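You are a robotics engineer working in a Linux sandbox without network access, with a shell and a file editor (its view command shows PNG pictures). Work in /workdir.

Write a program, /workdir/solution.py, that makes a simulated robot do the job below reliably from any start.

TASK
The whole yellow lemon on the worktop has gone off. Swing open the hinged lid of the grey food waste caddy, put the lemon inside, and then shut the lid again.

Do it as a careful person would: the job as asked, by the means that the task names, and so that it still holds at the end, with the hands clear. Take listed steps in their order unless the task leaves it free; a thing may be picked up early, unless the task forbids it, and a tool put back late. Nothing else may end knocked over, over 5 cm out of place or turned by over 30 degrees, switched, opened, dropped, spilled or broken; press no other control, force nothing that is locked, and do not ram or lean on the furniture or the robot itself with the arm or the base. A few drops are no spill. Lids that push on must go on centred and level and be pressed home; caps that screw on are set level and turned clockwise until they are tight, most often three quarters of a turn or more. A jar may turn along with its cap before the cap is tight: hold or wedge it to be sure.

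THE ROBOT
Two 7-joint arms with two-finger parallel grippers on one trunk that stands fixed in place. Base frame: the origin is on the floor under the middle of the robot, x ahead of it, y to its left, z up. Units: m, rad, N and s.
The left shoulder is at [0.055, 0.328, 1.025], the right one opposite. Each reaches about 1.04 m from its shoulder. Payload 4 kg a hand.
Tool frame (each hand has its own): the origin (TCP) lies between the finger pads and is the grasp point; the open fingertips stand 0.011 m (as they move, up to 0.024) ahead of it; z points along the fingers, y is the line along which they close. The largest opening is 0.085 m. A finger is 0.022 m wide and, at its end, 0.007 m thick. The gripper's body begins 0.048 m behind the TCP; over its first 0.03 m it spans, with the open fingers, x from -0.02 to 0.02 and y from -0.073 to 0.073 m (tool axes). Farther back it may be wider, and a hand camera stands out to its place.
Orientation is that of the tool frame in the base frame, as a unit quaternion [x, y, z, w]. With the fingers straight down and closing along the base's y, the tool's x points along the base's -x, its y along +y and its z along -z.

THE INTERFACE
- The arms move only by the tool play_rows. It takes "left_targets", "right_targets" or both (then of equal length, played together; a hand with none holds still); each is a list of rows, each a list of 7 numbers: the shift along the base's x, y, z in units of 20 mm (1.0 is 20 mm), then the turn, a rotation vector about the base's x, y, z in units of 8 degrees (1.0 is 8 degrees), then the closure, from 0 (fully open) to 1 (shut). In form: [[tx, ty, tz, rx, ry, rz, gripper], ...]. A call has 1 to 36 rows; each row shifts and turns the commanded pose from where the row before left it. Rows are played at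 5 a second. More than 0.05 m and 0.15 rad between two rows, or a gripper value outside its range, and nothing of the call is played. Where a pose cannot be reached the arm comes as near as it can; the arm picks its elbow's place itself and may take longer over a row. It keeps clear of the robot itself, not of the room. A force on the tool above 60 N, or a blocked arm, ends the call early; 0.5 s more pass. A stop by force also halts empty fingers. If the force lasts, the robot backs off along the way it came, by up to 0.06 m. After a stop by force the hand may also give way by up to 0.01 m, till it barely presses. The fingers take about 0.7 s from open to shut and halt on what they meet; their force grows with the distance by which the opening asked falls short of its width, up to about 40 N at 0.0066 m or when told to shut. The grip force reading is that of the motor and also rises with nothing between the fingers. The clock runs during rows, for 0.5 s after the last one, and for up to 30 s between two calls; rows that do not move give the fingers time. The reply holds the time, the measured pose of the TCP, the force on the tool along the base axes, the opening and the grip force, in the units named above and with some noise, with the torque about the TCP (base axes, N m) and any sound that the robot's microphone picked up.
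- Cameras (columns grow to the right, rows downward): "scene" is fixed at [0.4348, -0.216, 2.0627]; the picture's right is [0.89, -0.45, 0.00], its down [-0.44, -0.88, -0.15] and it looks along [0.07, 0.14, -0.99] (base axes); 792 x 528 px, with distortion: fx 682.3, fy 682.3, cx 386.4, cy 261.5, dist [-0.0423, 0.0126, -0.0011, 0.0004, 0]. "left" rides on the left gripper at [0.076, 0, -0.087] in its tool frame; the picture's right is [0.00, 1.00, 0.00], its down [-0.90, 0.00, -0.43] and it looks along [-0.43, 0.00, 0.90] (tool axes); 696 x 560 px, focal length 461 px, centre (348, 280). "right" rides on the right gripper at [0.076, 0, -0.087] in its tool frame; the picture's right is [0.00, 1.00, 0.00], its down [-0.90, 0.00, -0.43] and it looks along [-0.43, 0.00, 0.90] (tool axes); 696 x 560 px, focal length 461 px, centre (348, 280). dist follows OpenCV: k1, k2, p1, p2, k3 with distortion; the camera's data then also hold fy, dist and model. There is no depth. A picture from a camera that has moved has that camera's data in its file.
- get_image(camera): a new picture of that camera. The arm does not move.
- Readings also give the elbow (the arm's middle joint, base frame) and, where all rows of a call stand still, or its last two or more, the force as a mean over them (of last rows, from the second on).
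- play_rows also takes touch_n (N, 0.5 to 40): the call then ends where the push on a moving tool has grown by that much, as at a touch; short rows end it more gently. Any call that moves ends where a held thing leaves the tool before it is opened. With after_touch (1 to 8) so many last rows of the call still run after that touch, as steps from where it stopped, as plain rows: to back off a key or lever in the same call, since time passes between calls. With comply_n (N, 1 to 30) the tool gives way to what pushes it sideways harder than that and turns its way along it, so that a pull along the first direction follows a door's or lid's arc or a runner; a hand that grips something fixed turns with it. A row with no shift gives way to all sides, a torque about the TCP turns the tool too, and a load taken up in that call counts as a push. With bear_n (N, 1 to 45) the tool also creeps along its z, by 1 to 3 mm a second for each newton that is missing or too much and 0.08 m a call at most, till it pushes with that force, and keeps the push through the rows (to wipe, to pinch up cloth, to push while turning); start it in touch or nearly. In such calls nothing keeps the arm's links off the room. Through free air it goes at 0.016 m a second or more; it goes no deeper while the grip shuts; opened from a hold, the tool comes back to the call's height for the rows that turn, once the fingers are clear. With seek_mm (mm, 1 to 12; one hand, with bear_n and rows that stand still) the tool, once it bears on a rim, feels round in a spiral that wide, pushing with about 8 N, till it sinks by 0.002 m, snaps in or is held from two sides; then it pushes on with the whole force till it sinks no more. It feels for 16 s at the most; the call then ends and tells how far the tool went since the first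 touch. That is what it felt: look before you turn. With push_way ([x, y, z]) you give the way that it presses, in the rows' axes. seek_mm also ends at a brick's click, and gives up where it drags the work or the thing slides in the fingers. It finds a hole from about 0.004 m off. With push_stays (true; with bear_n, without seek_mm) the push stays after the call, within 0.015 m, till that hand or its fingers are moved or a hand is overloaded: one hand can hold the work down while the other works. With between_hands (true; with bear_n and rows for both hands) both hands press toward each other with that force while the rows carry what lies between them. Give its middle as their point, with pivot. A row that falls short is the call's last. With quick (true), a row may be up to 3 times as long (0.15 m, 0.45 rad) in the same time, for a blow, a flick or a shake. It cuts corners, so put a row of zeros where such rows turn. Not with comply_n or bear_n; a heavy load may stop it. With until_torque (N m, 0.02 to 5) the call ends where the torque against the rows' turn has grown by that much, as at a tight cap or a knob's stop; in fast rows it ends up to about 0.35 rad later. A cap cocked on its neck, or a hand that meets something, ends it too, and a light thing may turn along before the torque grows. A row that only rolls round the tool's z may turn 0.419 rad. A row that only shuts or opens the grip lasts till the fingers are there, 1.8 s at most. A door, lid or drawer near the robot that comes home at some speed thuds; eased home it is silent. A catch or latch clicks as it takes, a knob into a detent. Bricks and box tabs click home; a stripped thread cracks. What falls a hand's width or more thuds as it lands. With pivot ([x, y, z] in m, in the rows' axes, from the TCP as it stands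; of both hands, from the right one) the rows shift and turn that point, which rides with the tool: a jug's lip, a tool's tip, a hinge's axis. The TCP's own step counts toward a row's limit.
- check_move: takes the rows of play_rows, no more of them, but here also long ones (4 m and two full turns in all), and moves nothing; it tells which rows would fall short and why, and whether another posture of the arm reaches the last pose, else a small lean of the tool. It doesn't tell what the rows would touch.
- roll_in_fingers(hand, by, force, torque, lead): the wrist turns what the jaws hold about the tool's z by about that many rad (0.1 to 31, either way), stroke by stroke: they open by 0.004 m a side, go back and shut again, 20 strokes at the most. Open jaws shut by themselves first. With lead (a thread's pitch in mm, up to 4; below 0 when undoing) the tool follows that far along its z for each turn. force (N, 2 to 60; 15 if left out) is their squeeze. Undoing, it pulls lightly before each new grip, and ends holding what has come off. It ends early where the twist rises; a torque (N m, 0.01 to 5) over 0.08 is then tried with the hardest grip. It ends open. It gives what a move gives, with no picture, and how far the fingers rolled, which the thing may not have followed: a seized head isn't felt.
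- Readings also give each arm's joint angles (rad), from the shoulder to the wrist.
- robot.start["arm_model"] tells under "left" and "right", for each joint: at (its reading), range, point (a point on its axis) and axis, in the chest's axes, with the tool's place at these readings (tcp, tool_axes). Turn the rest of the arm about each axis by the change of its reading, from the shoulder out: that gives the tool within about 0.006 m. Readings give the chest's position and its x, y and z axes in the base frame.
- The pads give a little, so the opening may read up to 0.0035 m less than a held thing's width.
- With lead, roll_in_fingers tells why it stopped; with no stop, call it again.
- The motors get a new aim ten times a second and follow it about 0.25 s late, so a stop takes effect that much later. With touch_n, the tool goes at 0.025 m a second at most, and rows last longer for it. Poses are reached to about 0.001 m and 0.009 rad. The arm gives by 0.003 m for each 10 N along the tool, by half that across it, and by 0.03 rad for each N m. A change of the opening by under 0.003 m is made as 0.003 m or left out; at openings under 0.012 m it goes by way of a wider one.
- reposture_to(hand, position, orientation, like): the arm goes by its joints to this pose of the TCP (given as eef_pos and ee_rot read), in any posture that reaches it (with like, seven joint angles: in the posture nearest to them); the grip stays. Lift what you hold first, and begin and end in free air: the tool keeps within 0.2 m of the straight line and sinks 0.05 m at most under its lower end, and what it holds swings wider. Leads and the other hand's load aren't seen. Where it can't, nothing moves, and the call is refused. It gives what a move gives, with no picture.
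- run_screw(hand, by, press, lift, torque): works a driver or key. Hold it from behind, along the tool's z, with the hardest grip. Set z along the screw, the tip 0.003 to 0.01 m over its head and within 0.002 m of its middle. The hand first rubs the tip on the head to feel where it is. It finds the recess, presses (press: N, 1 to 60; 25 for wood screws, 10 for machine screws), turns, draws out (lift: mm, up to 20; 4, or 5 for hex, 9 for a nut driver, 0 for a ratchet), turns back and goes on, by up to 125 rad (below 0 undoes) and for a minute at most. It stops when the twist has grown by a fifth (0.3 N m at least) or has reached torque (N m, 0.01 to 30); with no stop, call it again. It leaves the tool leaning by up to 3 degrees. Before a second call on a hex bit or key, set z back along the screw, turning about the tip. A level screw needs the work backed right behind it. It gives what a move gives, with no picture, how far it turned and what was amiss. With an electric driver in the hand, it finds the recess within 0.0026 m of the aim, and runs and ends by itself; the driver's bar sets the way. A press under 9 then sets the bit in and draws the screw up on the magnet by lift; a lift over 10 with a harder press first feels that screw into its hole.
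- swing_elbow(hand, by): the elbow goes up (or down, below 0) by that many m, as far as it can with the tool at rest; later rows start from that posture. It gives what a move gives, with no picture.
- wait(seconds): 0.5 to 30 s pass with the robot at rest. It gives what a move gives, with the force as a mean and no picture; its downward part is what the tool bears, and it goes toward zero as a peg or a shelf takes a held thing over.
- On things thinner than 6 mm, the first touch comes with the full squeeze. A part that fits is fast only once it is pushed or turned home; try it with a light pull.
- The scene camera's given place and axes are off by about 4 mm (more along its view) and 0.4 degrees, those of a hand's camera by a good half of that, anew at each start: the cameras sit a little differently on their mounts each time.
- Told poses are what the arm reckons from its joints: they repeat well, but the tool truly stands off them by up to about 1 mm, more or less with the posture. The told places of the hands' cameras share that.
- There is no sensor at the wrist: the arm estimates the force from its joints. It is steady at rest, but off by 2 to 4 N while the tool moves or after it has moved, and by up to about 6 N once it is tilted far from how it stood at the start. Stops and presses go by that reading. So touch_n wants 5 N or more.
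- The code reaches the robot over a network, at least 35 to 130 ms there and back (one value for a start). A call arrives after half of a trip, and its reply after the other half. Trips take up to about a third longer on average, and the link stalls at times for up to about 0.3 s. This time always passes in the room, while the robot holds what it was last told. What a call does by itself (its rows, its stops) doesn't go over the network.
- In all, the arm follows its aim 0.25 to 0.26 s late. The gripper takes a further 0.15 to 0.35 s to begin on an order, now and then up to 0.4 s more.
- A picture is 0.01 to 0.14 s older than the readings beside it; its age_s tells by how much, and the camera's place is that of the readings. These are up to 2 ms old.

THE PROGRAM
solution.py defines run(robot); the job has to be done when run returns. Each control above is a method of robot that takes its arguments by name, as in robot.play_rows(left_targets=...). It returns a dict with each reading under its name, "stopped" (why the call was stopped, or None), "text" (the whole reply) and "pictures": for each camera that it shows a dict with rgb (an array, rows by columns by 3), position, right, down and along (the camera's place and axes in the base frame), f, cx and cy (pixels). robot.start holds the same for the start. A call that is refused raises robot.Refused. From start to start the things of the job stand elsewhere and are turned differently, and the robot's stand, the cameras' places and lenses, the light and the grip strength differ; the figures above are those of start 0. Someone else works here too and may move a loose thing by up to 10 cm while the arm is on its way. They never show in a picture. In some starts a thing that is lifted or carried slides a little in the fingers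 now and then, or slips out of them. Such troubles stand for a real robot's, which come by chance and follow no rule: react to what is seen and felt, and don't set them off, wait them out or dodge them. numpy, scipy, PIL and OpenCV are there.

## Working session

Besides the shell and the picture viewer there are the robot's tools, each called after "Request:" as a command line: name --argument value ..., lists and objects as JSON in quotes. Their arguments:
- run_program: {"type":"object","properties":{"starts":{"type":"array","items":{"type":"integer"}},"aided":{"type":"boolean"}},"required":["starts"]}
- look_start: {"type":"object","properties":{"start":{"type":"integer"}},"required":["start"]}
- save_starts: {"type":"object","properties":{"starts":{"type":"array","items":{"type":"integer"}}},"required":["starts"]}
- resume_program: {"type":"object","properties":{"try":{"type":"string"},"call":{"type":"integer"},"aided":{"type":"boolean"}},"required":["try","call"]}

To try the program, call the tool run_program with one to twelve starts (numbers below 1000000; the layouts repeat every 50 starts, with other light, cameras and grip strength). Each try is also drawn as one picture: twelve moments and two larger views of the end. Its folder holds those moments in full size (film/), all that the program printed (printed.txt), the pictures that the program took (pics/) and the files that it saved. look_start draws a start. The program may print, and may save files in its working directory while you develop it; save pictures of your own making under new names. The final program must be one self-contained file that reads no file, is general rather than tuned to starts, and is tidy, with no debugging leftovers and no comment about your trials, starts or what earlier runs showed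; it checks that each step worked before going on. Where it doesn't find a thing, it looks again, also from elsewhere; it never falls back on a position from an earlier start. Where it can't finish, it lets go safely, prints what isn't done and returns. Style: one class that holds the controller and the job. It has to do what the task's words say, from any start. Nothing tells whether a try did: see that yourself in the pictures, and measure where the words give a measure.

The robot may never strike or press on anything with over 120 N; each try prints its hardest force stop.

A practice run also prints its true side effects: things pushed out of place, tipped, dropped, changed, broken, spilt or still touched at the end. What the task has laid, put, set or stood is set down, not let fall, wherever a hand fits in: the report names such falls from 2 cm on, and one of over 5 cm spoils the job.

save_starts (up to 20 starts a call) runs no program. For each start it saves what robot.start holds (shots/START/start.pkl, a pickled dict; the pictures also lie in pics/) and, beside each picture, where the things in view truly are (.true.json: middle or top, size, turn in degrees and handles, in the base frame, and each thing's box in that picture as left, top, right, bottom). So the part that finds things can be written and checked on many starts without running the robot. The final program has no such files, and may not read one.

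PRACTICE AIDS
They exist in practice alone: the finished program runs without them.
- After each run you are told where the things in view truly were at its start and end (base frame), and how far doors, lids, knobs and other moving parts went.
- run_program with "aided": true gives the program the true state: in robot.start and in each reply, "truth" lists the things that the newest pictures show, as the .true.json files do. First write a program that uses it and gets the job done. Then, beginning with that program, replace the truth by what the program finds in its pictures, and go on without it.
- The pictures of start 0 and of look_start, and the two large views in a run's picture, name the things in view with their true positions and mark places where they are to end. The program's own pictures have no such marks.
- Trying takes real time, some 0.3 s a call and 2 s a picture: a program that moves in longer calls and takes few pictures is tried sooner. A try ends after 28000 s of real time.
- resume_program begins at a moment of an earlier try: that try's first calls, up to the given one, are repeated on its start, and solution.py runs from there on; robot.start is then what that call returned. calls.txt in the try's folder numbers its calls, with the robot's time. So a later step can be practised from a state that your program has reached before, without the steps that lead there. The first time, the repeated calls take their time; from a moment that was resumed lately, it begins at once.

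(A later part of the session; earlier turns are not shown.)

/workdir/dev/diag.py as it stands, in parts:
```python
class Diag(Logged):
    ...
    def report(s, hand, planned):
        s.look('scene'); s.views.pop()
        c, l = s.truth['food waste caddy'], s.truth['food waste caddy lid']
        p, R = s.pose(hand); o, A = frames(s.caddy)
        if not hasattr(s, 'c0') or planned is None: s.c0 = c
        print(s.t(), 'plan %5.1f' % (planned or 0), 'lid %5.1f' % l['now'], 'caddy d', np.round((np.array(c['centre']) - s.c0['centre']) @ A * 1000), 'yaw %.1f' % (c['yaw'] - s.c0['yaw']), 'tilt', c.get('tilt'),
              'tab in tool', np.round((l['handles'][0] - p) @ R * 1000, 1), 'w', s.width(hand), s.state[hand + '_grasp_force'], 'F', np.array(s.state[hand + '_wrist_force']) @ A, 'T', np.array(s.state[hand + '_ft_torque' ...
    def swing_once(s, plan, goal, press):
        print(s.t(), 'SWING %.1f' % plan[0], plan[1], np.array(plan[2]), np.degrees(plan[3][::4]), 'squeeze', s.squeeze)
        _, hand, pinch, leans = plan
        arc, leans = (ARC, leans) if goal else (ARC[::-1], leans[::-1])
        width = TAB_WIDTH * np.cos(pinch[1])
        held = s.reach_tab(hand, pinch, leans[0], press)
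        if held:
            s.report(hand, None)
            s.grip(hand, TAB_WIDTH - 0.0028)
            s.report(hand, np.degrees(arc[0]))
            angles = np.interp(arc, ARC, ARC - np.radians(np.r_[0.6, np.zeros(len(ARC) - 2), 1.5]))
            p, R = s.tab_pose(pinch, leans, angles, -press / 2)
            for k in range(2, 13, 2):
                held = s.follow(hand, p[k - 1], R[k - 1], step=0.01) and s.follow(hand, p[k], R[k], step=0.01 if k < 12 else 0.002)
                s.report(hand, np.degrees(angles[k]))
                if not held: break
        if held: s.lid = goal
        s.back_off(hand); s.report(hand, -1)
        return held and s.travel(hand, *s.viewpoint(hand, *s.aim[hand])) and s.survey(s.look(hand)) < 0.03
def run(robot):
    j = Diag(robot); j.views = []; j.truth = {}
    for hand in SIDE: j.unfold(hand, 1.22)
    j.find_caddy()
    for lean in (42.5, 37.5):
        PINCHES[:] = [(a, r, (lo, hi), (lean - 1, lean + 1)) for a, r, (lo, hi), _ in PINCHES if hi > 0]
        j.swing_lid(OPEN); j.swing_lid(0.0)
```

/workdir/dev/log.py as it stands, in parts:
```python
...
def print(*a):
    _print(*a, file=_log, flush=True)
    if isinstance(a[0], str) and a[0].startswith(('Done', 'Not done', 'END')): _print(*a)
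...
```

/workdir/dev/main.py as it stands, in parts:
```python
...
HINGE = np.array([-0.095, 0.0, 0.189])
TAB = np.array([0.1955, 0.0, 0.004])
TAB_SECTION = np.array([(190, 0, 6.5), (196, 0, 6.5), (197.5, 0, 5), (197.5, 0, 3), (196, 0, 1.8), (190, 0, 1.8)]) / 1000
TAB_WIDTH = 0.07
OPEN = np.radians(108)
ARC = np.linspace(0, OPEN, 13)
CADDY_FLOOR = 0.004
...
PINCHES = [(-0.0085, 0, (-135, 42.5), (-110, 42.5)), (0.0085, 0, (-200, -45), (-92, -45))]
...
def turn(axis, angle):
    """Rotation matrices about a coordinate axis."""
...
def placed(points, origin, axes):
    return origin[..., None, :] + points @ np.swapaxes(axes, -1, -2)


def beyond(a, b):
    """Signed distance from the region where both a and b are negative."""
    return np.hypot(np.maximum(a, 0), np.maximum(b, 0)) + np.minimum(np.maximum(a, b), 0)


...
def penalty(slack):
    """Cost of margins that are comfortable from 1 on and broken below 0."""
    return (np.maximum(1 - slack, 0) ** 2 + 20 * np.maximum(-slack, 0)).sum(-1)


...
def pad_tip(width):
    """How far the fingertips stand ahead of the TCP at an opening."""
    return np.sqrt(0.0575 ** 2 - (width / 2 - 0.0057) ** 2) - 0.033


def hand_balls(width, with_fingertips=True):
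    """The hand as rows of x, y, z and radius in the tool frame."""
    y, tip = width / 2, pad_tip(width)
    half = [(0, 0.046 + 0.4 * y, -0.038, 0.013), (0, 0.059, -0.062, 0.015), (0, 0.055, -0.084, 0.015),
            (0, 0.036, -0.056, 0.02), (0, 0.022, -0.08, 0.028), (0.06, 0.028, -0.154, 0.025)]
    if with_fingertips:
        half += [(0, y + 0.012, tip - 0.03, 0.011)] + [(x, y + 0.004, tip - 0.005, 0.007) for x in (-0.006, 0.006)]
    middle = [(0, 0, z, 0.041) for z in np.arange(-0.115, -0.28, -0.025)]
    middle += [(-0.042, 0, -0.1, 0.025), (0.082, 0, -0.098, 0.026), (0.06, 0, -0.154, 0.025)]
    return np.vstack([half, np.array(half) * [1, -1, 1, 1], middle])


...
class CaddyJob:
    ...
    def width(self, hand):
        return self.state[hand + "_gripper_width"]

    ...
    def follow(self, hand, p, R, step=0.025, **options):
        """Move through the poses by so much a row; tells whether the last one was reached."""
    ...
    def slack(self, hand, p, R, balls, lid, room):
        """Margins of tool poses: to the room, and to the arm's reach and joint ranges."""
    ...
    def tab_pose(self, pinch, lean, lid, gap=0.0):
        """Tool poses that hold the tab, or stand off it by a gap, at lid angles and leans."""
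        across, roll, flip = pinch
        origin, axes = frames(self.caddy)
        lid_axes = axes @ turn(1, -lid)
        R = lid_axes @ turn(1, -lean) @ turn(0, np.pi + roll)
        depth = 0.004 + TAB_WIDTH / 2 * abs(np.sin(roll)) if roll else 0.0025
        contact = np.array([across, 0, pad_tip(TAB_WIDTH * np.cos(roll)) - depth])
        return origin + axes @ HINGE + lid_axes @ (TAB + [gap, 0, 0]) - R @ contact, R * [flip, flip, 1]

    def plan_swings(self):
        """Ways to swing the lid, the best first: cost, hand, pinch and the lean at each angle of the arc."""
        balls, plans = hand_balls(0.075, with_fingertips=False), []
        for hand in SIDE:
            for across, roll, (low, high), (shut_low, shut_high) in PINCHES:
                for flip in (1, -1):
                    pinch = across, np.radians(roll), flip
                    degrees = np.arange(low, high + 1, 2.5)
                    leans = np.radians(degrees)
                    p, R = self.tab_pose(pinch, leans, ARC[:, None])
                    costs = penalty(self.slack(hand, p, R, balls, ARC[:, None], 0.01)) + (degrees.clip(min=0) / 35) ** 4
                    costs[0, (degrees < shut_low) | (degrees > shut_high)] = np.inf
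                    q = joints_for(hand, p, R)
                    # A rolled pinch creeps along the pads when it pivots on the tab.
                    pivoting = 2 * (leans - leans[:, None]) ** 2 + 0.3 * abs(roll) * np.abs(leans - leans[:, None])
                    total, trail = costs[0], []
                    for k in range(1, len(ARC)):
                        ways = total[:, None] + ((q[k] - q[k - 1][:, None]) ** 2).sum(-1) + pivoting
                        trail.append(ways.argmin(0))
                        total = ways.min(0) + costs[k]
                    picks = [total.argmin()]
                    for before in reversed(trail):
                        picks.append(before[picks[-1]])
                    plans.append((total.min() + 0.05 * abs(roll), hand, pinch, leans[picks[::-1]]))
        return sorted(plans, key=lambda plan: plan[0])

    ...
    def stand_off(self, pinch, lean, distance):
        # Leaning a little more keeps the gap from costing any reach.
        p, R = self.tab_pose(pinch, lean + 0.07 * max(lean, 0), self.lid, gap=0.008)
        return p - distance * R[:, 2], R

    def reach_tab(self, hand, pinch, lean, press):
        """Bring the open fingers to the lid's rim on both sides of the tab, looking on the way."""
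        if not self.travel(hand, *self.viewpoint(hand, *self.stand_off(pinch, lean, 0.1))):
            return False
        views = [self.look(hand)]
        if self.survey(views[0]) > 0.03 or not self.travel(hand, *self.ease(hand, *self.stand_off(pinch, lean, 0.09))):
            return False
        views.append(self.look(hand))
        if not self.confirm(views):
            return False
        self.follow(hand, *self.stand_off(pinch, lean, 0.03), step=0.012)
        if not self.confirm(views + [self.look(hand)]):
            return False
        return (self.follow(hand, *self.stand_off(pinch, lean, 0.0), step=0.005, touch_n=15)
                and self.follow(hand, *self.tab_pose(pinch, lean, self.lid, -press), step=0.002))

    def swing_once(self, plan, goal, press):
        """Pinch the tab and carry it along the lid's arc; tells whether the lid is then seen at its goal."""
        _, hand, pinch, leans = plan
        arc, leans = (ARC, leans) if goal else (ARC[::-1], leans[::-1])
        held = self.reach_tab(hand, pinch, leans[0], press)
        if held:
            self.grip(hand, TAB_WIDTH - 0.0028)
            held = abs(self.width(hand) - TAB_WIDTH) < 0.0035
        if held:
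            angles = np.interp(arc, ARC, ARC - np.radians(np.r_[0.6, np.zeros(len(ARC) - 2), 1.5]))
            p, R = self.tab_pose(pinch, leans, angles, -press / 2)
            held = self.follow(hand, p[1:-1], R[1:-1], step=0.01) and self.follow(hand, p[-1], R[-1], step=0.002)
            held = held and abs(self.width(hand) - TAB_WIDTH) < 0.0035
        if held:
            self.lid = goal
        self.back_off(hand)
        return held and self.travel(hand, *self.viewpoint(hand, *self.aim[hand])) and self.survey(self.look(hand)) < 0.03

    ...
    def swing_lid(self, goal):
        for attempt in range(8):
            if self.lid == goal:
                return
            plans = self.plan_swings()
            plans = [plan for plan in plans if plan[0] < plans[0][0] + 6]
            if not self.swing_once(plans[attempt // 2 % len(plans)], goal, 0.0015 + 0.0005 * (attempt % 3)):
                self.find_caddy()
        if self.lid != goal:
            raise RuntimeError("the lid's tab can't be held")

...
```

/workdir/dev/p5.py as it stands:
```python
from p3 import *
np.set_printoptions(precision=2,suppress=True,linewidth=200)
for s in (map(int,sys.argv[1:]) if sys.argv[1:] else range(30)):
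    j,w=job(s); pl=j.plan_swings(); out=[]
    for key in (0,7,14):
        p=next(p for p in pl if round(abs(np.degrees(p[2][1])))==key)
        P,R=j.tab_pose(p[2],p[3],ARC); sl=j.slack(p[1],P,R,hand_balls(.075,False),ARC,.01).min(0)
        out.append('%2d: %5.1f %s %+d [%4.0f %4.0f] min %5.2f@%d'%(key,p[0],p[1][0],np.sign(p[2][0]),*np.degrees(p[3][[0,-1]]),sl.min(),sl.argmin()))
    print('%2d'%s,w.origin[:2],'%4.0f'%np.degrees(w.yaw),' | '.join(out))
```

```bash
cd /workdir; for s in 26 16 20 28; do echo == $s; cut -c1-170 runs/018_start$s/log.txt | grep -E 'plan +(0.0|108|106|-0.6|54)|SWING|##|!!|False' | sed 's/ F \[.*//; s/tab in tool//; s/squeeze.*//' ; done
```

```text
== 26
 20.4 SWING 3.5 right [-0.009  0.     1.   ] [ 42.5   5.  -25.  -55. ] 
 37.8 plan   0.0 lid  -0.0 caddy d [0. 0. 0.] yaw 0.0 tilt 1  [-11.2  -2.1  10.9] w 0.0851 0.2
 40.1 plan   0.0 lid  -0.0 caddy d [0. 0. 0.] yaw 0.0 tilt 1  [-11.2  -1.7  10.9] w 0.0699 20.4
 49.3 plan  54.0 lid  53.0 caddy d [-2. -1. -1.] yaw 0.0 tilt 0  [-12.3  -0.4  12.1] w 0.0699 20.4
 59.9 plan 106.5 lid 105.7 caddy d [-2. -1. -1.] yaw 0.0 tilt 0  [-11.7  -0.4  13.7] w 0.0699 21.3
 66.8 SWING 3.5 right [-0.009  0.     1.   ] [ 42.5   5.  -25.  -55. ] 
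 76.8 plan   0.0 lid 108.0 caddy d [0. 0. 0.] yaw 0.0 tilt 0  [-8.1 -0.1 10.5] w 0.0851 0.2
 78.7 plan 108.0 lid 108.0 caddy d [ 0.  1. -0.] yaw 0.0 tilt 0  [-7.9 -0.8 11. ] w 0.0699 21.5
 89.0 plan  54.0 lid  54.9 caddy d [ 2.  2. -0.] yaw 0.0 tilt 0  [-7.1 -1.2 11.5] w 0.0699 21.2
100.4 plan  -0.6 lid  -0.0 caddy d [-3.  2. -0.] yaw 0.0 tilt 0  [-11.   -1.2  12.8] w 0.0699 21.1
108.3 SWING 2.4 right [-0.009  0.     1.   ] [ 37.5   2.5 -27.5 -57.5] 
118.5 plan   0.0 lid  -0.0 caddy d [0. 0. 0.] yaw 0.0 tilt 0  [-20.8 -65.7   4.8] w 0.0851 0.1
120.4 plan   0.0 lid  -0.0 caddy d [0. 0. 0.] yaw 0.0 tilt 0  [-21.3 -65.9   5.5] w 0.0673 0.0
129.3 plan  54.0 lid  -0.0 caddy d [0. 0. 0.] yaw 0.0 tilt 0  [-62.1 -65.9 176.1] w 0.0673 0.0
140.7 plan 106.5 lid  -0.0 caddy d [0. 0. 0.] yaw 0.0 tilt 0  [ 10.2 -64.7 312.3] w 0.0673 0.0
153.9 SWING 2.4 right [-0.009  0.     1.   ] [ 37.5   2.5 -27.5 -57.5] 
172.3 plan   0.0 lid  -0.0 caddy d [0. 0. 0.] yaw 0.0 tilt 0  [-10.9  -0.4  14.7] w 0.0851 0.1
174.4 plan   0.0 lid  -0.0 caddy d [0. 0. 0.] yaw 0.0 tilt 0  [-11.   -1.   14.7] w 0.0699 20.6
184.8 plan  54.0 lid  52.2 caddy d [1. 2. 1.] yaw 0.0 tilt 1  [-9.  -0.9 14.7] w 0.0699 20.5
195.6 plan 106.5 lid 105.7 caddy d [1. 2. 0.] yaw 0.0 tilt 0  [-6.3 -0.6 14.9] w 0.0699 20.0
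202.3 SWING 2.4 right [-0.009  0.     1.   ] [ 37.5   2.5 -27.5 -57.5] 
212.7 plan   0.0 lid 108.0 caddy d [0. 0. 0.] yaw 0.0 tilt 0  [-7.2 -0.2 11.2] w 0.0851 0.1
214.4 plan 108.0 lid 107.9 caddy d [0. 0. 0.] yaw 0.0 tilt 0  [-7.5 -1.  11.7] w 0.0699 17.1
225.1 plan  54.0 lid  55.1 caddy d [6. 1. 1.] yaw 1.0 tilt 1  [-7.4 -0.9 12.3] w 0.0699 21.0
236.5 plan  -0.6 lid  -0.0 caddy d [-4.  1. -0.] yaw 0.0 tilt 0  [-9.8 -1.2 12.9] w 0.0699 20.5
== 16
 20.2 SWING 3.6 right [-0.009  0.     1.   ] [ 42.5   2.5 -27.5 -60. ] 
 40.5 plan   0.0 lid  -0.0 caddy d [0. 0. 0.] yaw 0.0 tilt 0  [-11.4   0.5  12.3] w 0.0852 0.2
 42.8 plan   0.0 lid  -0.0 caddy d [0. 0. 0.] yaw -1.0 tilt 0  [-11.5   0.1  12.6] w 0.07 17.7
 53.1 plan  54.0 lid  52.0 caddy d [-1.  0. -0.] yaw -1.0 tilt 0  [-11.    0.1  13.9] w 0.07 17.6
 63.8 plan 106.5 lid  73.9 caddy d [-29.   0.  17.] yaw -1.0 tilt 16  [-10.6  -0.2  14.2] w 0.07 17.9
 70.2 SWING 3.6 right [-0.009  0.     1.   ] [ 42.5   5.  -25.  -57.5] 
 80.1 plan   0.0 lid 108.0 caddy d [0. 0. 0.] yaw 0.0 tilt 0  [-7.5  0.8 11.4] w 0.0852 0.1
 82.4 plan 108.0 lid 108.0 caddy d [0. 0. 0.] yaw 0.0 tilt 0  [-7.6  0.6 11.8] w 0.07 17.7
 91.2 plan  54.0 lid  54.5 caddy d [3. 1. 1.] yaw 0.0 tilt 1  [-7.1  0.7 12.1] w 0.07 17.5
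102.6 plan  -0.6 lid  -0.0 caddy d [-4.  1.  0.] yaw 0.0 tilt 0  [-11.1  -0.2  13.2] w 0.07 18.2
110.1 SWING 2.4 right [-0.009  0.     1.   ] [ 37.5   2.5 -27.5 -60. ] 
120.6 plan   0.0 lid  -0.0 caddy d [0. 0. 0.] yaw 0.0 tilt 0  [-10.7   0.2  13.4] w 0.0852 0.1
122.8 plan   0.0 lid  -0.0 caddy d [-1.  1.  0.] yaw 0.0 tilt 0  [-10.8  -0.1  13.5] w 0.07 18.2
132.3 plan  54.0 lid  51.8 caddy d [-2.  0.  1.] yaw 0.0 tilt 1  [-10.4  -0.6  13.9] w 0.07 18.3
143.0 plan 106.5 lid  71.6 caddy d [-33.   0.  18.] yaw 0.0 tilt 17  [-8.9 -0.1 14.9] w 0.07 18.0
149.4 SWING 2.5 right [-0.009  0.     1.   ] [ 37.5   2.5 -27.5 -60. ] 
160.0 plan   0.0 lid 108.0 caddy d [0. 0. 0.] yaw 0.0 tilt 0  [-6.3  0.3 12. ] w 0.0852 0.0
161.9 plan 108.0 lid 108.0 caddy d [0. 0. 0.] yaw 0.0 tilt 0  [-6.5  0.4 12.2] w 0.07 18.1
172.1 plan  54.0 lid  53.8 caddy d [2. 1. 1.] yaw 0.0 tilt 1  [-6.   0.4 11.9] w 0.07 17.9
183.7 plan  -0.6 lid  -0.0 caddy d [-4.  1.  0.] yaw 0.0 tilt 0  [-10.5   0.4  13.9] w 0.07 18.3
== 20
 20.1 SWING 4.0 right [-0.009  0.     1.   ] [ 42.5  20.    5.  -12.5] 
 39.9 plan   0.0 lid  -0.0 caddy d [0. 0. 0.] yaw 0.0 tilt 0  [-12.    0.3  13. ] w 0.0853 0.0
 41.5 plan   0.0 lid  -0.0 caddy d [0. 0. 0.] yaw 0.0 tilt 0  [-12.2   0.5  13.9] w 0.0699 18.8
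 52.3 plan  54.0 lid  51.5 caddy d [-6. -0.  1.] yaw 0.0 tilt 0  [-12.4   0.2  14.4] w 0.0699 18.6
 63.7 plan 106.5 lid  72.7 caddy d [-38.   0.  17.] yaw 0.0 tilt 16  [-11.1   0.4  14.2] w 0.0699 18.4
 70.6 SWING 3.9 right [-0.009  0.     1.   ] [ 42.5  17.5   2.5 -15. ] 
 80.5 plan   0.0 lid 108.0 caddy d [0. 0. 0.] yaw 0.0 tilt 0  [-6.3  0.4 13.6] w 0.0853 0.0
 82.3 plan 108.0 lid 107.9 caddy d [0. 0. 0.] yaw 0.0 tilt 0  [-6.4 -0.4 14.4] w 0.0699 18.4
 91.2 plan  54.0 lid  54.2 caddy d [ 1. -1.  0.] yaw -1.0 tilt 0  [-7.3 -0.1 14.4] w 0.0699 18.1
102.3 plan  -0.6 lid  -0.0 caddy d [-0.  0.  1.] yaw -1.0 tilt 0  [-11.8   0.1  15.6] w 0.0699 19.4
111.3 SWING 3.0 right [-0.009  0.     1.   ] [ 37.5  20.    5.  -12.5] 
122.2 plan   0.0 lid  -0.0 caddy d [0. 0. 0.] yaw 0.0 tilt 0  [-10.8   1.8  15.4] w 0.0853 0.7
124.2 plan   0.0 lid  -0.0 caddy d [0. 0. 0.] yaw 0.0 tilt 0  [-10.8   0.   15.8] w 0.0699 18.6
132.8 plan  54.0 lid  53.0 caddy d [-2.  2.  0.] yaw 1.0 tilt 0  [-10.7  -0.   16. ] w 0.0699 19.3
143.2 plan 106.5 lid 105.0 caddy d [-4.  2.  0.] yaw 0.0 tilt 0  [-9.1  0.1 15.4] w 0.0699 18.4
150.5 SWING 3.0 right [-0.009  0.    -1.   ] [ 37.5  20.    5.  -12.5] 
166.6 plan   0.0 lid 108.0 caddy d [0. 0. 0.] yaw 0.0 tilt 0  [ 4.3 -0.2 14.3] w 0.0853 0.0
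168.1   !! right stopped in row 1 (right hand): the held thing left the tool; the commanded pose is now the measured one [("right joints allow a turn about the tool's z o
168.1 plan 108.0 lid 106.2 caddy d [ 1.  0. -0.] yaw 0.0 tilt 0  [ 3.9 -0.9 22.8] w 0.0605 0.5
176.6 plan  54.0 lid  -0.0 caddy d [ 1.  0. -0.] yaw 0.0 tilt 0  [115.7   1.2 155.5] w 0.0667 0.2
188.5   !! right None [("right joints allow a turn about the tool's z of", [5.236, -1.396])] [-2.7, -2.2, 13.0] [-0.713 -1.346 11.024] 0.018 [0.468, 0.744, -0.047, 0.738,
188.5 plan  -0.6 lid  -0.0 caddy d [ 1.  0. -0.] yaw 0.0 tilt 0  [11.3  2.5 21.8] w 0.0675 0.0
193.1   !! right None [("right joints allow a turn about the tool's z of", [5.061, -1.222])] [-0.9, -0.9, 0.1] [  1.104   2.703 -11.821] 0.016 [0.489, 0.761, -0.045, 0.66
== 28
 20.5 SWING 3.6 right [-0.009  0.     1.   ] [ 42.5   2.5 -27.5 -60. ] 
 37.7 plan   0.0 lid  -0.0 caddy d [0. 0. 0.] yaw 0.0 tilt 0  [-11.1   1.2  12. ] w 0.0853 0.6
 39.9 plan   0.0 lid  -0.0 caddy d [0. 0. 0.] yaw 0.0 tilt 0  [-11.1   0.1  13. ] w 0.0699 18.4
 49.0 plan  54.0 lid  51.8 caddy d [-1.  0.  1.] yaw 1.0 tilt 1  [-11.6   0.4  13.8] w 0.0699 18.1
 59.9 plan 106.5 lid  70.4 caddy d [-33.   1.  19.] yaw 1.0 tilt 18  [-11.2   0.1  14.5] w 0.0699 18.7
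 66.3 SWING 3.6 right [-0.009  0.     1.   ] [ 42.5   2.5 -27.5 -60. ] 
 76.5 plan   0.0 lid 108.0 caddy d [0. 0. 0.] yaw 0.0 tilt 1  [-6.8  1.2 12. ] w 0.0853 0.0
 78.3 plan 108.0 lid 108.0 caddy d [0. 0. 0.] yaw 0.0 tilt 1  [-7.8  0.3 11.9] w 0.0699 18.7
 87.5 plan  54.0 lid  54.6 caddy d [ 1.  2. -0.] yaw 0.0 tilt 1  [-6.2  0.6 11.9] w 0.0699 18.2
 99.2 plan  -0.6 lid  -0.0 caddy d [-6.  1. -1.] yaw 0.0 tilt 0  [-10.5   0.4  13.7] w 0.0699 18.3
106.8 SWING 2.4 right [-0.009  0.     1.   ] [ 37.5   2.5 -27.5 -60. ] 
117.6 plan   0.0 lid  -0.0 caddy d [0. 0. 0.] yaw 0.0 tilt 0  [-10.    0.1  15. ] w 0.0853 0.0
119.8 plan   0.0 lid  -0.0 caddy d [0. 0. 0.] yaw 0.0 tilt 0  [-10.8   0.5  15.7] w 0.0699 18.3
128.9 plan  54.0 lid  52.9 caddy d [0. 0. 0.] yaw 0.0 tilt 0  [-7.7 -0.2 17.1] w 0.0699 18.8
139.8 plan 106.5 lid 104.8 caddy d [-1. -0.  0.] yaw -1.0 tilt 0  [-5.7  0.2 15.3] w 0.0699 18.5
146.6 SWING 2.4 right [-0.009  0.     1.   ] [ 37.5   2.5 -27.5 -60. ] 
157.1 plan   0.0 lid 108.0 caddy d [0. 0. 0.] yaw 0.0 tilt 0  [-6.9  1.8 11.7] w 0.0853 0.1
159.1 plan 108.0 lid 108.0 caddy d [0. 0. 0.] yaw -1.0 tilt 0  [-6.5  0.6 12.6] w 0.0699 18.8
168.3 plan  54.0 lid  53.9 caddy d [0. 1. 0.] yaw 0.0 tilt 0  [-6.9 -0.3 12.4] w 0.0699 19.1
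180.2   ## heard: thud
180.2 plan  -0.6 lid  -0.0 caddy d [-4.  1. -0.] yaw 0.0 tilt 0  [-10.4   0.7  14. ] w 0.0699 19.9
```

```bash
cd /workdir; for s in 16 20; do echo == $s; cut -c1-190 runs/018_start$s/log.txt | grep -E 'plan|SWING' | sed 's/tab in tool//; s/squeeze.*//; s/ T \[.*//' | sed -n '1,10p;21,30p' ; done; grep -B4 'left the tool' runs/018_start20/log.txt | cut -c1-200
```

```text
== 16
 20.2 SWING 3.6 right [-0.009  0.     1.   ] [ 42.5   2.5 -27.5 -60. ] 
 40.5 plan   0.0 lid  -0.0 caddy d [0. 0. 0.] yaw 0.0 tilt 0  [-11.4   0.5  12.3] w 0.0852 0.2 F [1.344 1.619 2.305]
 42.8 plan   0.0 lid  -0.0 caddy d [0. 0. 0.] yaw -1.0 tilt 0  [-11.5   0.1  12.6] w 0.07 17.7 F [0.496 0.025 3.702]
 46.5 plan  18.0 lid  17.5 caddy d [0. 2. 0.] yaw -1.0 tilt 0  [-11.5   0.1  13.3] w 0.07 18.1 F [-0.302  0.044  1.399]
 50.2 plan  36.0 lid  35.0 caddy d [0. 1. 0.] yaw -1.0 tilt 0  [-11.8   0.5  13.5] w 0.07 17.8 F [-0.447  1.784  1.099]
 53.1 plan  54.0 lid  52.0 caddy d [-1.  0. -0.] yaw -1.0 tilt 0  [-11.    0.1  13.9] w 0.07 17.6 F [0.293 1.978 0.201]
 56.0 plan  72.0 lid  68.4 caddy d [-3.  0.  1.] yaw -1.0 tilt 1  [-11.    0.4  14.2] w 0.07 17.9 F [1.3   1.322 2.305]
 58.9 plan  90.0 lid  80.4 caddy d [-8.  0.  5.] yaw -1.0 tilt 4  [-11.3   0.1  14.2] w 0.07 17.8 F [1.547 0.981 3.906]
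 63.8 plan 106.5 lid  73.9 caddy d [-29.   0.  17.] yaw -1.0 tilt 16  [-10.6  -0.2  14.2] w 0.07 17.9 F [0.528 1.538 1.002]
 69.2 plan  -1.0 lid 108.0 caddy d [11.  1.  0.] yaw 0.0 tilt 0  [-12.6  -1.3 100.8] w 0.0852 0.1 F [ 0.064 -0.92   0.4  ]
110.1 SWING 2.4 right [-0.009  0.     1.   ] [ 37.5   2.5 -27.5 -60. ] 
120.6 plan   0.0 lid  -0.0 caddy d [0. 0. 0.] yaw 0.0 tilt 0  [-10.7   0.2  13.4] w 0.0852 0.1 F [1.323 1.308 3.8  ]
122.8 plan   0.0 lid  -0.0 caddy d [-1.  1.  0.] yaw 0.0 tilt 0  [-10.8  -0.1  13.5] w 0.07 18.2 F [0.845 1.485 4.3  ]
126.5 plan  18.0 lid  17.1 caddy d [-1.  0.  0.] yaw 0.0 tilt 0  [-10.6   0.3  13.7] w 0.07 17.6 F [1.607 0.554 0.7  ]
129.4 plan  36.0 lid  34.8 caddy d [-1.  0.  0.] yaw 0.0 tilt 0  [-10.7   0.6  14. ] w 0.07 17.9 F [0.407 0.644 0.4  ]
132.3 plan  54.0 lid  51.8 caddy d [-2.  0.  1.] yaw 0.0 tilt 1  [-10.4  -0.6  13.9] w 0.07 18.3 F [ 1.428  2.608 -0.6  ]
135.3 plan  72.0 lid  67.5 caddy d [-4.  1.  2.] yaw 0.0 tilt 2  [-9.9 -0.1 15.1] w 0.07 17.9 F [ 2.106 -0.133  1.1  ]
138.3 plan  90.0 lid  78.3 caddy d [-11.   1.   6.] yaw 0.0 tilt 5  [-9.4  0.2 14.6] w 0.07 18.0 F [ 0.266 -0.245  4.1  ]
143.0 plan 106.5 lid  71.6 caddy d [-33.   0.  18.] yaw 0.0 tilt 17  [-8.9 -0.1 14.9] w 0.07 18.0 F [ 1.154 -0.386  0.7  ]
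148.3 plan  -1.0 lid 108.0 caddy d [13. -0. -0.] yaw 0.0 tilt 0  [ -7.3   0.3 103. ] w 0.0852 0.1 F [-0.051  0.312  1.7  ]
== 20
 20.1 SWING 4.0 right [-0.009  0.     1.   ] [ 42.5  20.    5.  -12.5] 
 39.9 plan   0.0 lid  -0.0 caddy d [0. 0. 0.] yaw 0.0 tilt 0  [-12.    0.3  13. ] w 0.0853 0.0 F [ 1.421 -2.938  2.508]
 41.5 plan   0.0 lid  -0.0 caddy d [0. 0. 0.] yaw 0.0 tilt 0  [-12.2   0.5  13.9] w 0.0699 18.8 F [ 0.938 -2.119  3.606]
 45.2 plan  18.0 lid  17.1 caddy d [-3. -0.  0.] yaw 0.0 tilt 0  [-12.5  -0.2  15.1] w 0.0699 19.1 F [ 0.635 -2.933 -0.391]
 48.7 plan  36.0 lid  34.7 caddy d [-5.  0.  0.] yaw 0.0 tilt 0  [-12.1   0.2  15.2] w 0.0699 18.2 F [-0.65  -1.82  -0.293]
 52.3 plan  54.0 lid  51.5 caddy d [-6. -0.  1.] yaw 0.0 tilt 0  [-12.4   0.2  14.4] w 0.0699 18.6 F [ 0.129 -4.738  0.916]
 56.1 plan  72.0 lid  69.0 caddy d [-9.  0.  0.] yaw 0.0 tilt 0  [-12.1  -0.9  14.1] w 0.0699 18.7 F [ 0.775 -1.851  2.405]
 58.9 plan  90.0 lid  79.4 caddy d [-16.  -0.   5.] yaw 0.0 tilt 4  [-11.5  -0.3  14.9] w 0.0699 18.7 F [ 0.591 -2.214  3.707]
 63.7 plan 106.5 lid  72.7 caddy d [-38.   0.  17.] yaw 0.0 tilt 16  [-11.1   0.4  14.2] w 0.0699 18.4 F [ 0.697 -3.776  0.612]
 68.8 plan  -1.0 lid 108.0 caddy d [ 1.  0. -0.] yaw 0.0 tilt 0  [-17.5   5.3  89.8] w 0.0853 0.1 F [ 0.569 -3.009 -0.491]
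111.3 SWING 3.0 right [-0.009  0.     1.   ] [ 37.5  20.    5.  -12.5] 
122.2 plan   0.0 lid  -0.0 caddy d [0. 0. 0.] yaw 0.0 tilt 0  [-10.8   1.8  15.4] w 0.0853 0.7 F [ 2.099 -2.166  2.499]
124.2 plan   0.0 lid  -0.0 caddy d [0. 0. 0.] yaw 0.0 tilt 0  [-10.8   0.   15.8] w 0.0699 18.6 F [ 1.87  -1.972  2.699]
127.1 plan  18.0 lid  17.5 caddy d [-2.  2.  0.] yaw 0.0 tilt 0  [-10.9  -0.1  15.6] w 0.0699 18.6 F [ 0.399 -3.089 -0.099]
129.9 plan  36.0 lid  35.3 caddy d [-2.  2.  0.] yaw 1.0 tilt 0  [-10.2  -0.1  15.7] w 0.0699 18.5 F [-1.375 -2.243 -0.598]
132.8 plan  54.0 lid  53.0 caddy d [-2.  2.  0.] yaw 1.0 tilt 0  [-10.7  -0.   16. ] w 0.0699 19.3 F [ 0.922 -1.697  0.5  ]
135.6 plan  72.0 lid  70.2 caddy d [-4.  2.  0.] yaw 0.0 tilt 0  [-11.   -0.1  14.8] w 0.0699 18.5 F [ 0.318 -3.805  1.301]
138.4 plan  90.0 lid  88.0 caddy d [-4.  1.  0.] yaw 0.0 tilt 0  [-10.5  -0.5  15.5] w 0.0699 18.0 F [ 0.416 -3.228  4.701]
143.2 plan 106.5 lid 105.0 caddy d [-4.  2.  0.] yaw 0.0 tilt 0  [-9.1  0.1 15.4] w 0.0699 18.4 F [-2.091 -2.94   5.803]
148.7 plan  -1.0 lid 108.0 caddy d [-4.  2.  0.] yaw 0.0 tilt 0  [-17.5   7.   84. ] w 0.0853 0.1 F [-0.575 -3.312  0.902]
161.2 at right [0.479 0.086 1.276] elbow off 0.019 -> 0.019 [1.34 0.97 0.24 0.69 1.48 1.96 1.55]
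161.2 confirm True score 0.62 true [ 0.65  -0.116] lid 108 xy err [-1. -0.] tab err(u,s,n) [-1.5 -0.   1.4]
163.0 confirm True score 0.59 true [ 0.65  -0.116] lid 108 xy err [-1.  0.] tab err(u,s,n) [-1.5  0.1  1.5]
166.6 plan   0.0 lid 108.0 caddy d [0. 0. 0.] yaw 0.0 tilt 0 tab in tool [ 4.3 -0.2 14.3] w 0.0853 0.0 F [-0.538 -2.676  0.103] T [0.014 0.094 0.55 ]
168.1   !! right stopped in row 1 (right hand): the held thing left the tool; the commanded pose is now the measured one [("right joints allow a turn about the tool's z of", [4.538, -1.396])] [-4.2, -
```

```bash
cd /workdir; grep -E 'confirm|survey|plan +0.0 lid' runs/017_start29/log.txt | cut -c1-150; grep -h -B1 'grip right 0.06' runs/016*/printed.txt | grep confirm | sed 's/.*lid/lid/'
```

```text
 28.5 survey 0.0113 score 0.47 true [ 0.665 -0.31 ] lid -0 xy err [ 2. -1.] tab err(u,s,n) [-1.7 -1.3  1.1]
 30.2 confirm True score 0.47 true [ 0.665 -0.31 ] lid -0 xy err [ 2. -0.] tab err(u,s,n) [-1.6 -0.3  1.7]
 32.1 confirm True score 0.47 true [ 0.665 -0.31 ] lid -0 xy err [ 2. -1.] tab err(u,s,n) [-1.7 -0.4  1.6]
 35.8 plan   0.0 lid  -0.0 caddy d [0. 0. 0.] yaw 0.0 tilt 0 tab in tool [-12.5   1.2  10.4] w 0.0853 0.0 F [0.908 0.697 1.997] T [ 0.275 -0.114  0.09
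 38.3 plan   0.0 lid  -0.0 caddy d [-3. -0.  0.] yaw -1.0 tilt 0 tab in tool [-12.1   0.4  14. ] w 0.0698 17.7 F [ 1.036 -0.118  4.597] T [ 0.447 -0.0
 59.7 survey 0.0036 score 0.55 true [ 0.668 -0.31 ] lid 108 xy err [2. 0.] tab err(u,s,n) [ 0.4 -0.7  0. ]
 68.1 survey 0.0010 score 0.51 true [ 0.668 -0.31 ] lid 108 xy err [ 2. -1.] tab err(u,s,n) [0.3 0.3 0.2]
 71.8 confirm True score 0.46 true [ 0.668 -0.31 ] lid 108 xy err [-0.  0.] tab err(u,s,n) [-0.4  0.1 -1. ]
 73.7 confirm True score 0.47 true [ 0.668 -0.31 ] lid 108 xy err [ 1. -0.] tab err(u,s,n) [ 0.4  0.1 -1. ]
 77.4 plan   0.0 lid 108.0 caddy d [0. 0. 0.] yaw 0.0 tilt 0 tab in tool [ 6.1  0.1 16.2] w 0.0853 0.1 F [-2.18  -2.85   1.089] T [ 0.672 -0.155 -0.40
 99.5 survey 0.0018 score 0.46 true [ 0.667 -0.309] lid -0 xy err [ 2. -2.] tab err(u,s,n) [-2.5  0.9  1.2]
101.2 survey 0.0023 score 0.48 true [ 0.667 -0.309] lid -0 xy err [ 0. -1.] tab err(u,s,n) [-0.1  0.5  0.8]
103.9 confirm True score 0.69 true [ 0.667 -0.309] lid -0 xy err [ 3. -1.] tab err(u,s,n) [-2.8  1.1  0.6]
106.0 confirm True score 0.48 true [ 0.667 -0.309] lid -0 xy err [ 3. -1.] tab err(u,s,n) [-2.8  1.4  0.6]
110.0 plan   0.0 lid  -0.0 caddy d [0. 0. 0.] yaw 0.0 tilt 0 tab in tool [11.7  1.3  8.8] w 0.0853 0.1 F [ 0.602  1.437 -0.996] T [0.555 0.227 0.141]
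111.7 plan   0.0 lid  -0.0 caddy d [-3. -0. -0.] yaw 1.0 tilt 0 tab in tool [11.   0.3 13. ] w 0.0698 17.8 F [-1.202 -1.039  3.497] T [ 0.465 -0.026 -
134.2 survey 0.0056 score 0.50 true [ 0.675 -0.313] lid 108 xy err [1. 2.] tab err(u,s,n) [ 0.7 -0.1 -0.8]
136.1 survey 0.0027 score 0.52 true [ 0.675 -0.313] lid 108 xy err [-1. -0.] tab err(u,s,n) [-0.5  1.2 -0.3]
139.9 confirm True score 0.46 true [ 0.675 -0.313] lid 108 xy err [-1. -0.] tab err(u,s,n) [-0.2  0.7 -0.6]
141.8 confirm True score 0.46 true [ 0.675 -0.313] lid 108 xy err [-1. -0.] tab err(u,s,n) [-0.1  0.6 -0.7]
145.8 plan   0.0 lid 108.0 caddy d [0. 0. 0.] yaw 0.0 tilt 0 tab in tool [ 5.5 -0.6 14.2] w 0.0853 0.0 F [-1.823 -0.832  1.698] T [ 0.443 -0.168 -0.05
168.2 survey 0.0017 score 0.47 true [ 0.674 -0.312] lid -0 xy err [ 2. -1.] tab err(u,s,n) [-2.6 -0.2  0.8]
lid -0 xy err [0. 1.] tab err(u,s,n) [-1.2  1.3  1.4]
lid -0 xy err [-1. -1.] tab err(u,s,n) [ 2.   1.3 -1.7]
lid 108 xy err [ 1. -2.] tab err(u,s,n) [-0.2  0.3  1.6]
lid -0 xy err [1. 1.] tab err(u,s,n) [-0.7  0.5  0.1]
lid -0 xy err [-1.  1.] tab err(u,s,n) [-0.9  0.4  0.2]
lid 108 xy err [0. 0.] tab err(u,s,n) [-0.4  0.6  0.3]
lid -0 xy err [1. 1.] tab err(u,s,n) [-0.9 -0.4  1.4]
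lid 108 xy err [-2.  2.] tab err(u,s,n) [ 0.3 -0.1  0.6]
lid 108 xy err [-1.  0.] tab err(u,s,n) [-0.5  1.  -0.3]
lid -0 xy err [ 0. -0.] tab err(u,s,n) [ 1.2 -0.7 -2. ]
lid 108 xy err [ 2. -0.] tab err(u,s,n) [-0.1  0.7 -1.8]
lid -0 xy err [0. 1.] tab err(u,s,n) [1.2 0.4 1.4]
lid 108 xy err [-2. -1.] tab err(u,s,n) [ 0.5 -0.9 -0.8]
lid -0 xy err [-1. -1.] tab err(u,s,n) [-0.9 -0.3  0.6]
lid 108 xy err [-0.  1.] tab err(u,s,n) [-0.4  1.3  0.5]
lid -0 xy err [ 5. -2.] tab err(u,s,n) [-4.6 -0.8 -1. ]
lid 108 xy err [ 0. -1.] tab err(u,s,n) [ 0.8 -0.2 -0.1]
lid -0 xy err [2. 1.] tab err(u,s,n) [-1.9  0.6  1.5]
lid 108 xy err [-0. -1.] tab err(u,s,n) [ 0.2  1.2 -1.3]
lid -0 xy err [-1. -0.] tab err(u,s,n) [-0.5  0.   1. ]
lid 108 xy err [1. 1.] tab err(u,s,n) [ 0.7 -0.2 -1. ]
```

```bash
cd /workdir/dev; python3 - <<'E'
s=open('main.py').read()
def rep(a,b):
    global s
    assert s.count(a)==1,(a,s.count(a))
    s=s.replace(a,b)
rep("""TAB_WIDTH = 0.07
""","""TAB_WIDTH = 0.07
RIM, RIM_RADIUS = np.array([(0.187, 0, 0.005), (0.187, 0, 0.007)]), 0.005  # the lid's rounded edge beside the tab
""")
rep('''def hand_balls(width''','''def pinch_depth(roll):
    """How far the middle of a pinched tab lies behind the fingertips."""
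    return 0.004 + TAB_WIDTH / 2 * abs(np.sin(roll)) if roll else 0.0025


def seat(pinch, lean):
    """How far out from its place on the tab a pinch stands when the pads touch the lid's rim."""
    across, roll, _ = pinch
    gaps = np.arange(-0.002, 0.008, 0.0002)
    rim = placed((RIM[:, None] - TAB - np.outer(gaps, [1, 0, 0])).reshape(-1, 3), np.zeros(3), turn(1, lean))
    reach = pinch_depth(roll) + TAB_WIDTH / 2 * abs(np.sin(roll))
    clear = beyond(np.abs(rim[..., 0] + across) - 0.011, -rim[..., 2] - reach) > RIM_RADIUS
    return gaps[clear.reshape(np.shape(lean) + (2, -1)).all(-2).argmax(-1)]


def hand_balls(width''')
rep("""        depth = 0.004 + TAB_WIDTH / 2 * abs(np.sin(roll)) if roll else 0.0025
        contact = np.array([across, 0, pad_tip(TAB_WIDTH * np.cos(roll)) - depth])
        return origin + axes @ HINGE + lid_axes @ (TAB + [gap, 0, 0]) - R @ contact, R * [flip, flip, 1]
""","""        contact = np.array([across, 0, pad_tip(TAB_WIDTH * np.cos(roll)) - pinch_depth(roll)])
        tab = origin + axes @ HINGE + lid_axes @ TAB + np.asarray(gap)[..., None] * lid_axes[..., 0]
        return tab - R @ contact, R * [flip, flip, 1]
""")
rep("""                    p, R = self.tab_pose(pinch, leans, ARC[:, None])
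                    costs = penalty(self.slack(hand, p, R, balls, ARC[:, None], 0.01)) + (degrees.clip(min=0) / 35) ** 4
""","""                    gaps = seat(pinch, leans).clip(min=0)
                    p, R = self.tab_pose(pinch, leans, ARC[:, None], gaps)
                    costs = penalty(self.slack(hand, p, R, balls, ARC[:, None], 0.01)) + (gaps / 0.003) ** 2
""")
rep("self.lid, gap=0.008)","self.lid, seat(pinch, lean) + 0.008)")
rep("""        return (self.follow(hand, *self.stand_off(pinch, lean, 0.0), step=0.005, touch_n=15)
                and self.follow(hand, *self.tab_pose(pinch, lean, self.lid, -press), step=0.002))
""","""        # Closing fingers also advance, so most of their closing is done before they touch.
        self.opening[hand] = TAB_WIDTH + 0.008
        return (self.follow(hand, *self.stand_off(pinch, lean, 0.0), step=0.005, touch_n=15)
                and self.follow(hand, *self.tab_pose(pinch, lean, self.lid, seat(pinch, lean) - press), step=0.002))

    def tab_path(self, pinch, leans, arc):
        \"\"\"Tool poses that carry the pinched tab along the arc, ending firmly shut or just short of the open stop.\"\"\"
        p, R = self.tab_pose(pinch, leans[0], arc[0], np.array([seat(pinch, leans[0]), 0.0]))
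        seated = (p[0] - p[1]) @ R
        angles = np.interp(arc, ARC, ARC - np.radians(np.r_[0.6, np.zeros(len(ARC) - 2), 1.5]))
        # The upright lid is kept in slight tension: pushed down, it would tip the caddy backward.
        p, R = self.tab_pose(pinch, leans, angles, 0.0025 * np.sin(angles) ** 2)
        return p + R @ seated, R
""")
rep("""            angles = np.interp(arc, ARC, ARC - np.radians(np.r_[0.6, np.zeros(len(ARC) - 2), 1.5]))
            p, R = self.tab_pose(pinch, leans, angles, -press / 2)
""","""            p, R = self.tab_path(pinch, leans, arc)
""")
rep("""            if not self.swing_once(plans[attempt // 2 % len(plans)], goal, 0.0015 + 0.0005 * (attempt % 3)):
""","""            # The open lid would give way to the fingers, so only the shut one is pressed.
            press = (0.0012 if goal else -0.0005) + 0.0005 * (attempt % 3)
            if not self.swing_once(plans[attempt // 2 % len(plans)], goal, press):
""")
open('main.py','w').write(s)
s=open('diag.py').read()
s=s.replace("p, R = s.tab_pose(pinch, leans, angles, -press / 2)","p, R = s.tab_path(pinch, leans, arc)")
s=s.replace("""            s.report(hand, np.degrees(arc[0]))
""","""            s.report(hand, np.degrees(arc[0]))
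            held = abs(s.width(hand) - TAB_WIDTH) < 0.0035 and s.width(hand) > .0685
        if held:
""")
s=s.replace("""    for lean in (42.5, 37.5):
        PINCHES[:] = [(a, r, (lo, hi), (lean - 1, lean + 1)) for a, r, (lo, hi), _ in PINCHES if hi > 0]
        j.swing_lid(OPEN); j.swing_lid(0.0)""","""    j.swing_lid(OPEN); j.swing_lid(0.0)
    lean = 42.5 if j.plan_swings()[0][2][0] < 0 else -45
    PINCHES[:] = [(a, r, (lo, hi), (lean - 1, lean + 1)) for a, r, (lo, hi), _ in PINCHES if (hi > 0) == (lean > 0)]
    j.swing_lid(OPEN); j.swing_lid(0.0)""")
open('diag.py','w').write(s)
E
python3 - <<'E'
from main import *
np.set_printoptions(precision=1,suppress=True,linewidth=200)
for a,r,(lo,hi),_ in PINCHES[:4]:
    d=np.arange(hi,lo-1,-12.5); print(a,r); print(d); print(seat((a,np.radians(r),1),np.radians(d))*1000, seat((a,np.radians(r),1),0.3))
E
python3 p5.py | cut -c1-150; cat main.py log.py diag.py > ../solution.py
```

```text
-0.0085 0
[  42.5   30.    17.5    5.    -7.5  -20.   -32.5  -45.   -57.5  -70.   -82.5  -95.  -107.5 -120.  -132.5]
[ 4.6  2.   0.4 -0.6 -1.  -0.8 -0.2  0.   0.  -0.2 -0.6 -1.  -0.8 -0.4  0.8] 0.00040000000000000105
0.0085 0
[ -45.   -57.5  -70.   -82.5  -95.  -107.5 -120.  -132.5 -145.  -157.5 -170.  -182.5 -195. ]
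[ 5.2  2.4  0.6 -0.4 -1.  -0.8 -0.4  0.   0.  -0.2 -0.6 -1.  -1. ] -0.002
-0.009 -14
[ 42.5  30.   17.5   5.   -7.5 -20.  -32.5 -45. ]
[ 3.8  1.4 -0.2 -1.2 -1.4 -1.4 -0.8  0.4] -0.00019999999999999922
-0.009 -7
[ 42.5  30.   17.5   5.   -7.5 -20.  -32.5 -45. ]
[ 3.8  1.4 -0.2 -1.2 -1.4 -1.4 -0.8  0.4] -0.00019999999999999922
 0 [ 0.58 -0.19]   28  0:   0.5 r -1 [  12  -70] min  1.00@1 |  7:   2.9 r -1 [  12  -25] min  0.87@1 | 14:   4.0 r -1 [  12  -10] min  0.44@2
 1 [ 0.71 -0.32]  -83  0:  20.7 r -1 [  35   28] min  0.03@1 |  7:   3.3 r -1 [  28   22] min  0.64@1 | 14:   1.2 r -1 [  12   12] min  0.83@5
 2 [0.65 0.06]  -93  0:   0.7 r +1 [ -90 -190] min  0.97@1 |  7:   1.4 l -1 [  22   18] min  0.59@1 | 14:   1.4 l -1 [  12   12] min  0.75@1
 3 [ 0.6  -0.21] -155  0:   1.7 r +1 [ -60 -170] min  0.64@2 |  7: 1027.2 r -1 [  -2   42] min -3.96@1 | 14: 927.0 l -1 [  -2   42] min -3.69@1
 4 [ 0.66 -0.24] -135  0:   0.7 r +1 [ -90 -188] min  1.27@3 |  7: 943.0 r -1 [  -2   42] min -4.21@1 | 14: 722.4 r -1 [  -2   42] min -3.46@1
 5 [ 0.58 -0.31]  -59  0:   0.4 r -1 [  12  -42] min  0.81@5 |  7:   1.1 r -1 [  -2   -2] min  0.74@5 | 14:   1.5 r -1 [  -2   -2] min  0.89@5
 6 [ 0.61 -0.36]  143  0:   0.8 r +1 [ -78 -182] min  0.92@2 |  7: 750.9 r -1 [  -2   42] min -3.13@1 | 14: 563.9 r -1 [  -2   42] min -2.25@1
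 7 [ 0.42 -0.53]   54  0:   2.7 r -1 [  12  -22] min  0.16@5 |  7:   2.5 r -1 [  -2   -2] min  0.22@5 | 14:   2.3 r -1 [  -2   -2] min  0.36@5
 8 [ 0.68 -0.26] -160  0:   1.5 r +1 [ -65 -175] min  0.88@2 |  7: 1576.2 r -1 [  -2   42] min -6.48@1 | 14: 1326.1 r -1 [  -2   42] min -5.22@1
 9 [ 0.67 -0.41]  -83  0:   2.1 r -1 [  28    0] min  0.59@1 |  7:   1.0 r -1 [  15   15] min  0.62@5 | 14:   1.2 r -1 [   2    2] min  0.87@5
10 [ 0.62 -0.09]  143  0:   0.6 r +1 [ -90 -178] min  1.19@5 |  7: 915.1 r -1 [  -2   42] min -4.10@0 | 14: 456.5 r -1 [  -2   42] min -1.71@0
11 [ 0.57 -0.12] -139  0:   1.4 r +1 [ -63 -178] min  0.68@2 |  7: 300.7 l -1 [  40   42] min -0.99@1 | 14:  39.6 l -1 [  28   40] min -0.12@1
12 [ 0.59 -0.25]  -62  0:   0.7 r -1 [  12  -25] min  0.60@5 |  7:   1.1 r -1 [  -2   -2] min  0.63@5 | 14:   1.4 r -1 [  -2   -2] min  0.78@5
13 [ 0.63 -0.2 ]   48  0:   0.6 r -1 [  20  -60] min  0.91@1 |  7:   2.1 r -1 [  25   15] min  0.65@5 | 14:   3.1 r -1 [  25   18] min  0.54@5
14 [ 0.56 -0.28]  -91  0:   1.2 r +1 [ -75 -155] min  0.69@5 |  7:   3.4 r -1 [  10   10] min  0.25@5 | 14:   2.7 r -1 [   0    0] min  0.37@5
15 [ 0.56 -0.26]  -68  0:   1.2 r -1 [  12  -22] min  0.43@5 |  7:   1.4 r -1 [  -2   -2] min  0.49@5 | 14:   1.5 r -1 [  -2   -2] min  0.64@5
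16 [ 0.65 -0.07]    9  0:   1.2 r -1 [  28  -60] min  0.63@1 |  7:   3.6 r -1 [  30  -12] min  0.70@1 | 14:   4.8 l -1 [  30   12] min  0.39@1
17 [ 0.64 -0.15]  -12  0:   0.8 r -1 [  25  -58] min  1.03@1 |  7:   2.5 r -1 [  28   15] min  0.64@7 | 14:   3.7 r -1 [  30   18] min  0.63@5
18 [ 0.61 -0.2 ]  -75  0:   3.5 r -1 [  15   18] min  0.37@5 |  7:   1.7 r -1 [  10   10] min  0.46@5 | 14:   1.5 r -1 [  -2   -2] min  0.62@5
19 [ 0.58 -0.26]  -74  0:   1.8 r -1 [  15  -10] min  0.35@5 |  7:   1.5 r -1 [  -2   -2] min  0.46@5 | 14:   1.5 r -1 [  -2   -2] min  0.61@5
20 [ 0.65 -0.12]  -49  0:   1.7 r -1 [  28  -15] min  0.51@1 |  7:   1.1 r -1 [  20   18] min  0.65@5 | 14:   1.3 r -1 [  10   10] min  0.88@5
21 [ 0.64 -0.15]  -42  0:   0.6 r -1 [  25  -32] min  0.86@1 |  7:   1.2 r -1 [  15   15] min  0.69@5 | 14:   1.6 r -1 [  10   10] min  0.91@5
22 [0.61 0.01]  162  0:   0.6 r +1 [ -90 -180] min  1.43@5 |  7: 1548.7 r -1 [  -2   42] min -7.53@0 | 14: 1184.3 r -1 [  -2   42] min -5.94@0
23 [ 0.71 -0.22] -155  0:   1.1 r +1 [ -72 -195] min  0.83@3 |  7: 1880.1 r -1 [  -2   42] min -7.17@1 | 14: 1584.0 r -1 [  -2   42] min -6.82@1
24 [ 0.66 -0.24] -129  0:   0.7 r +1 [ -90 -180] min  1.48@3 |  7: 803.7 r -1 [  -2   42] min -3.55@1 | 14: 579.3 l -1 [  42   42] min -1.89@1
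25 [ 0.56 -0.27]   24  0:   0.5 r -1 [   7  -75] min  1.05@1 |  7:   2.6 r -1 [   7  -20] min  0.78@2 | 14:   3.4 r -1 [   7   -7] min  0.51@2
26 [ 0.69 -0.22]    4  0:   1.0 r -1 [  28  -58] min  0.84@1 |  7:   3.7 r -1 [  28  -22] min  0.71@1 | 14:   5.7 r -1 [  28  -12] min  0.56@1
27 [ 0.65 -0.36]   83  0:   4.2 r -1 [  20   20] min  0.43@5 |  7:   1.4 r -1 [  12   12] min  0.53@5 | 14:   1.4 r -1 [  -2   -2] min  0.70@5
28 [ 0.67 -0.29]   26  0:   0.8 r -1 [  22  -63] min  0.82@1 |  7:   2.8 r -1 [  25   -7] min  0.81@7 | 14:   3.9 r -1 [  28   18] min  0.54@7
29 [ 0.67 -0.31]  158  0:   0.9 r +1 [ -72 -188] min  0.88@2 |  7: 1969.4 r -1 [  -2   42] min -9.62@0 | 14: 1618.2 r -1 [  -2   42] min -7.85@0
```

```bash
cd /workdir/dev; python3 - <<'E'
s=open('main.py').read()
def rep(a,b):
    global s
    assert s.count(a)==1,(a,s.count(a))
    s=s.replace(a,b)
rep("            held = abs(self.width(hand) - TAB_WIDTH) < 0.0035\n","            held = self.holds_tab(hand)\n")
rep("held = held and abs(self.width(hand) - TAB_WIDTH) < 0.0035","held = held and self.holds_tab(hand)")
rep("""    def tab_path(self""","""    def holds_tab(self, hand):
        return abs(self.width(hand) - TAB_WIDTH) < 0.003 and self.state[hand + "_grasp_force"] > 6

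    def tab_path(self""")
open('main.py','w').write(s)
s=open('diag.py').read()
s=s.replace("held = abs(s.width(hand) - TAB_WIDTH) < 0.0035 and s.width(hand) > .0685","held = s.holds_tab(hand)")
open('diag.py','w').write(s)
E
cat main.py log.py diag.py > ../solution.py
```

```text
(no output)
```

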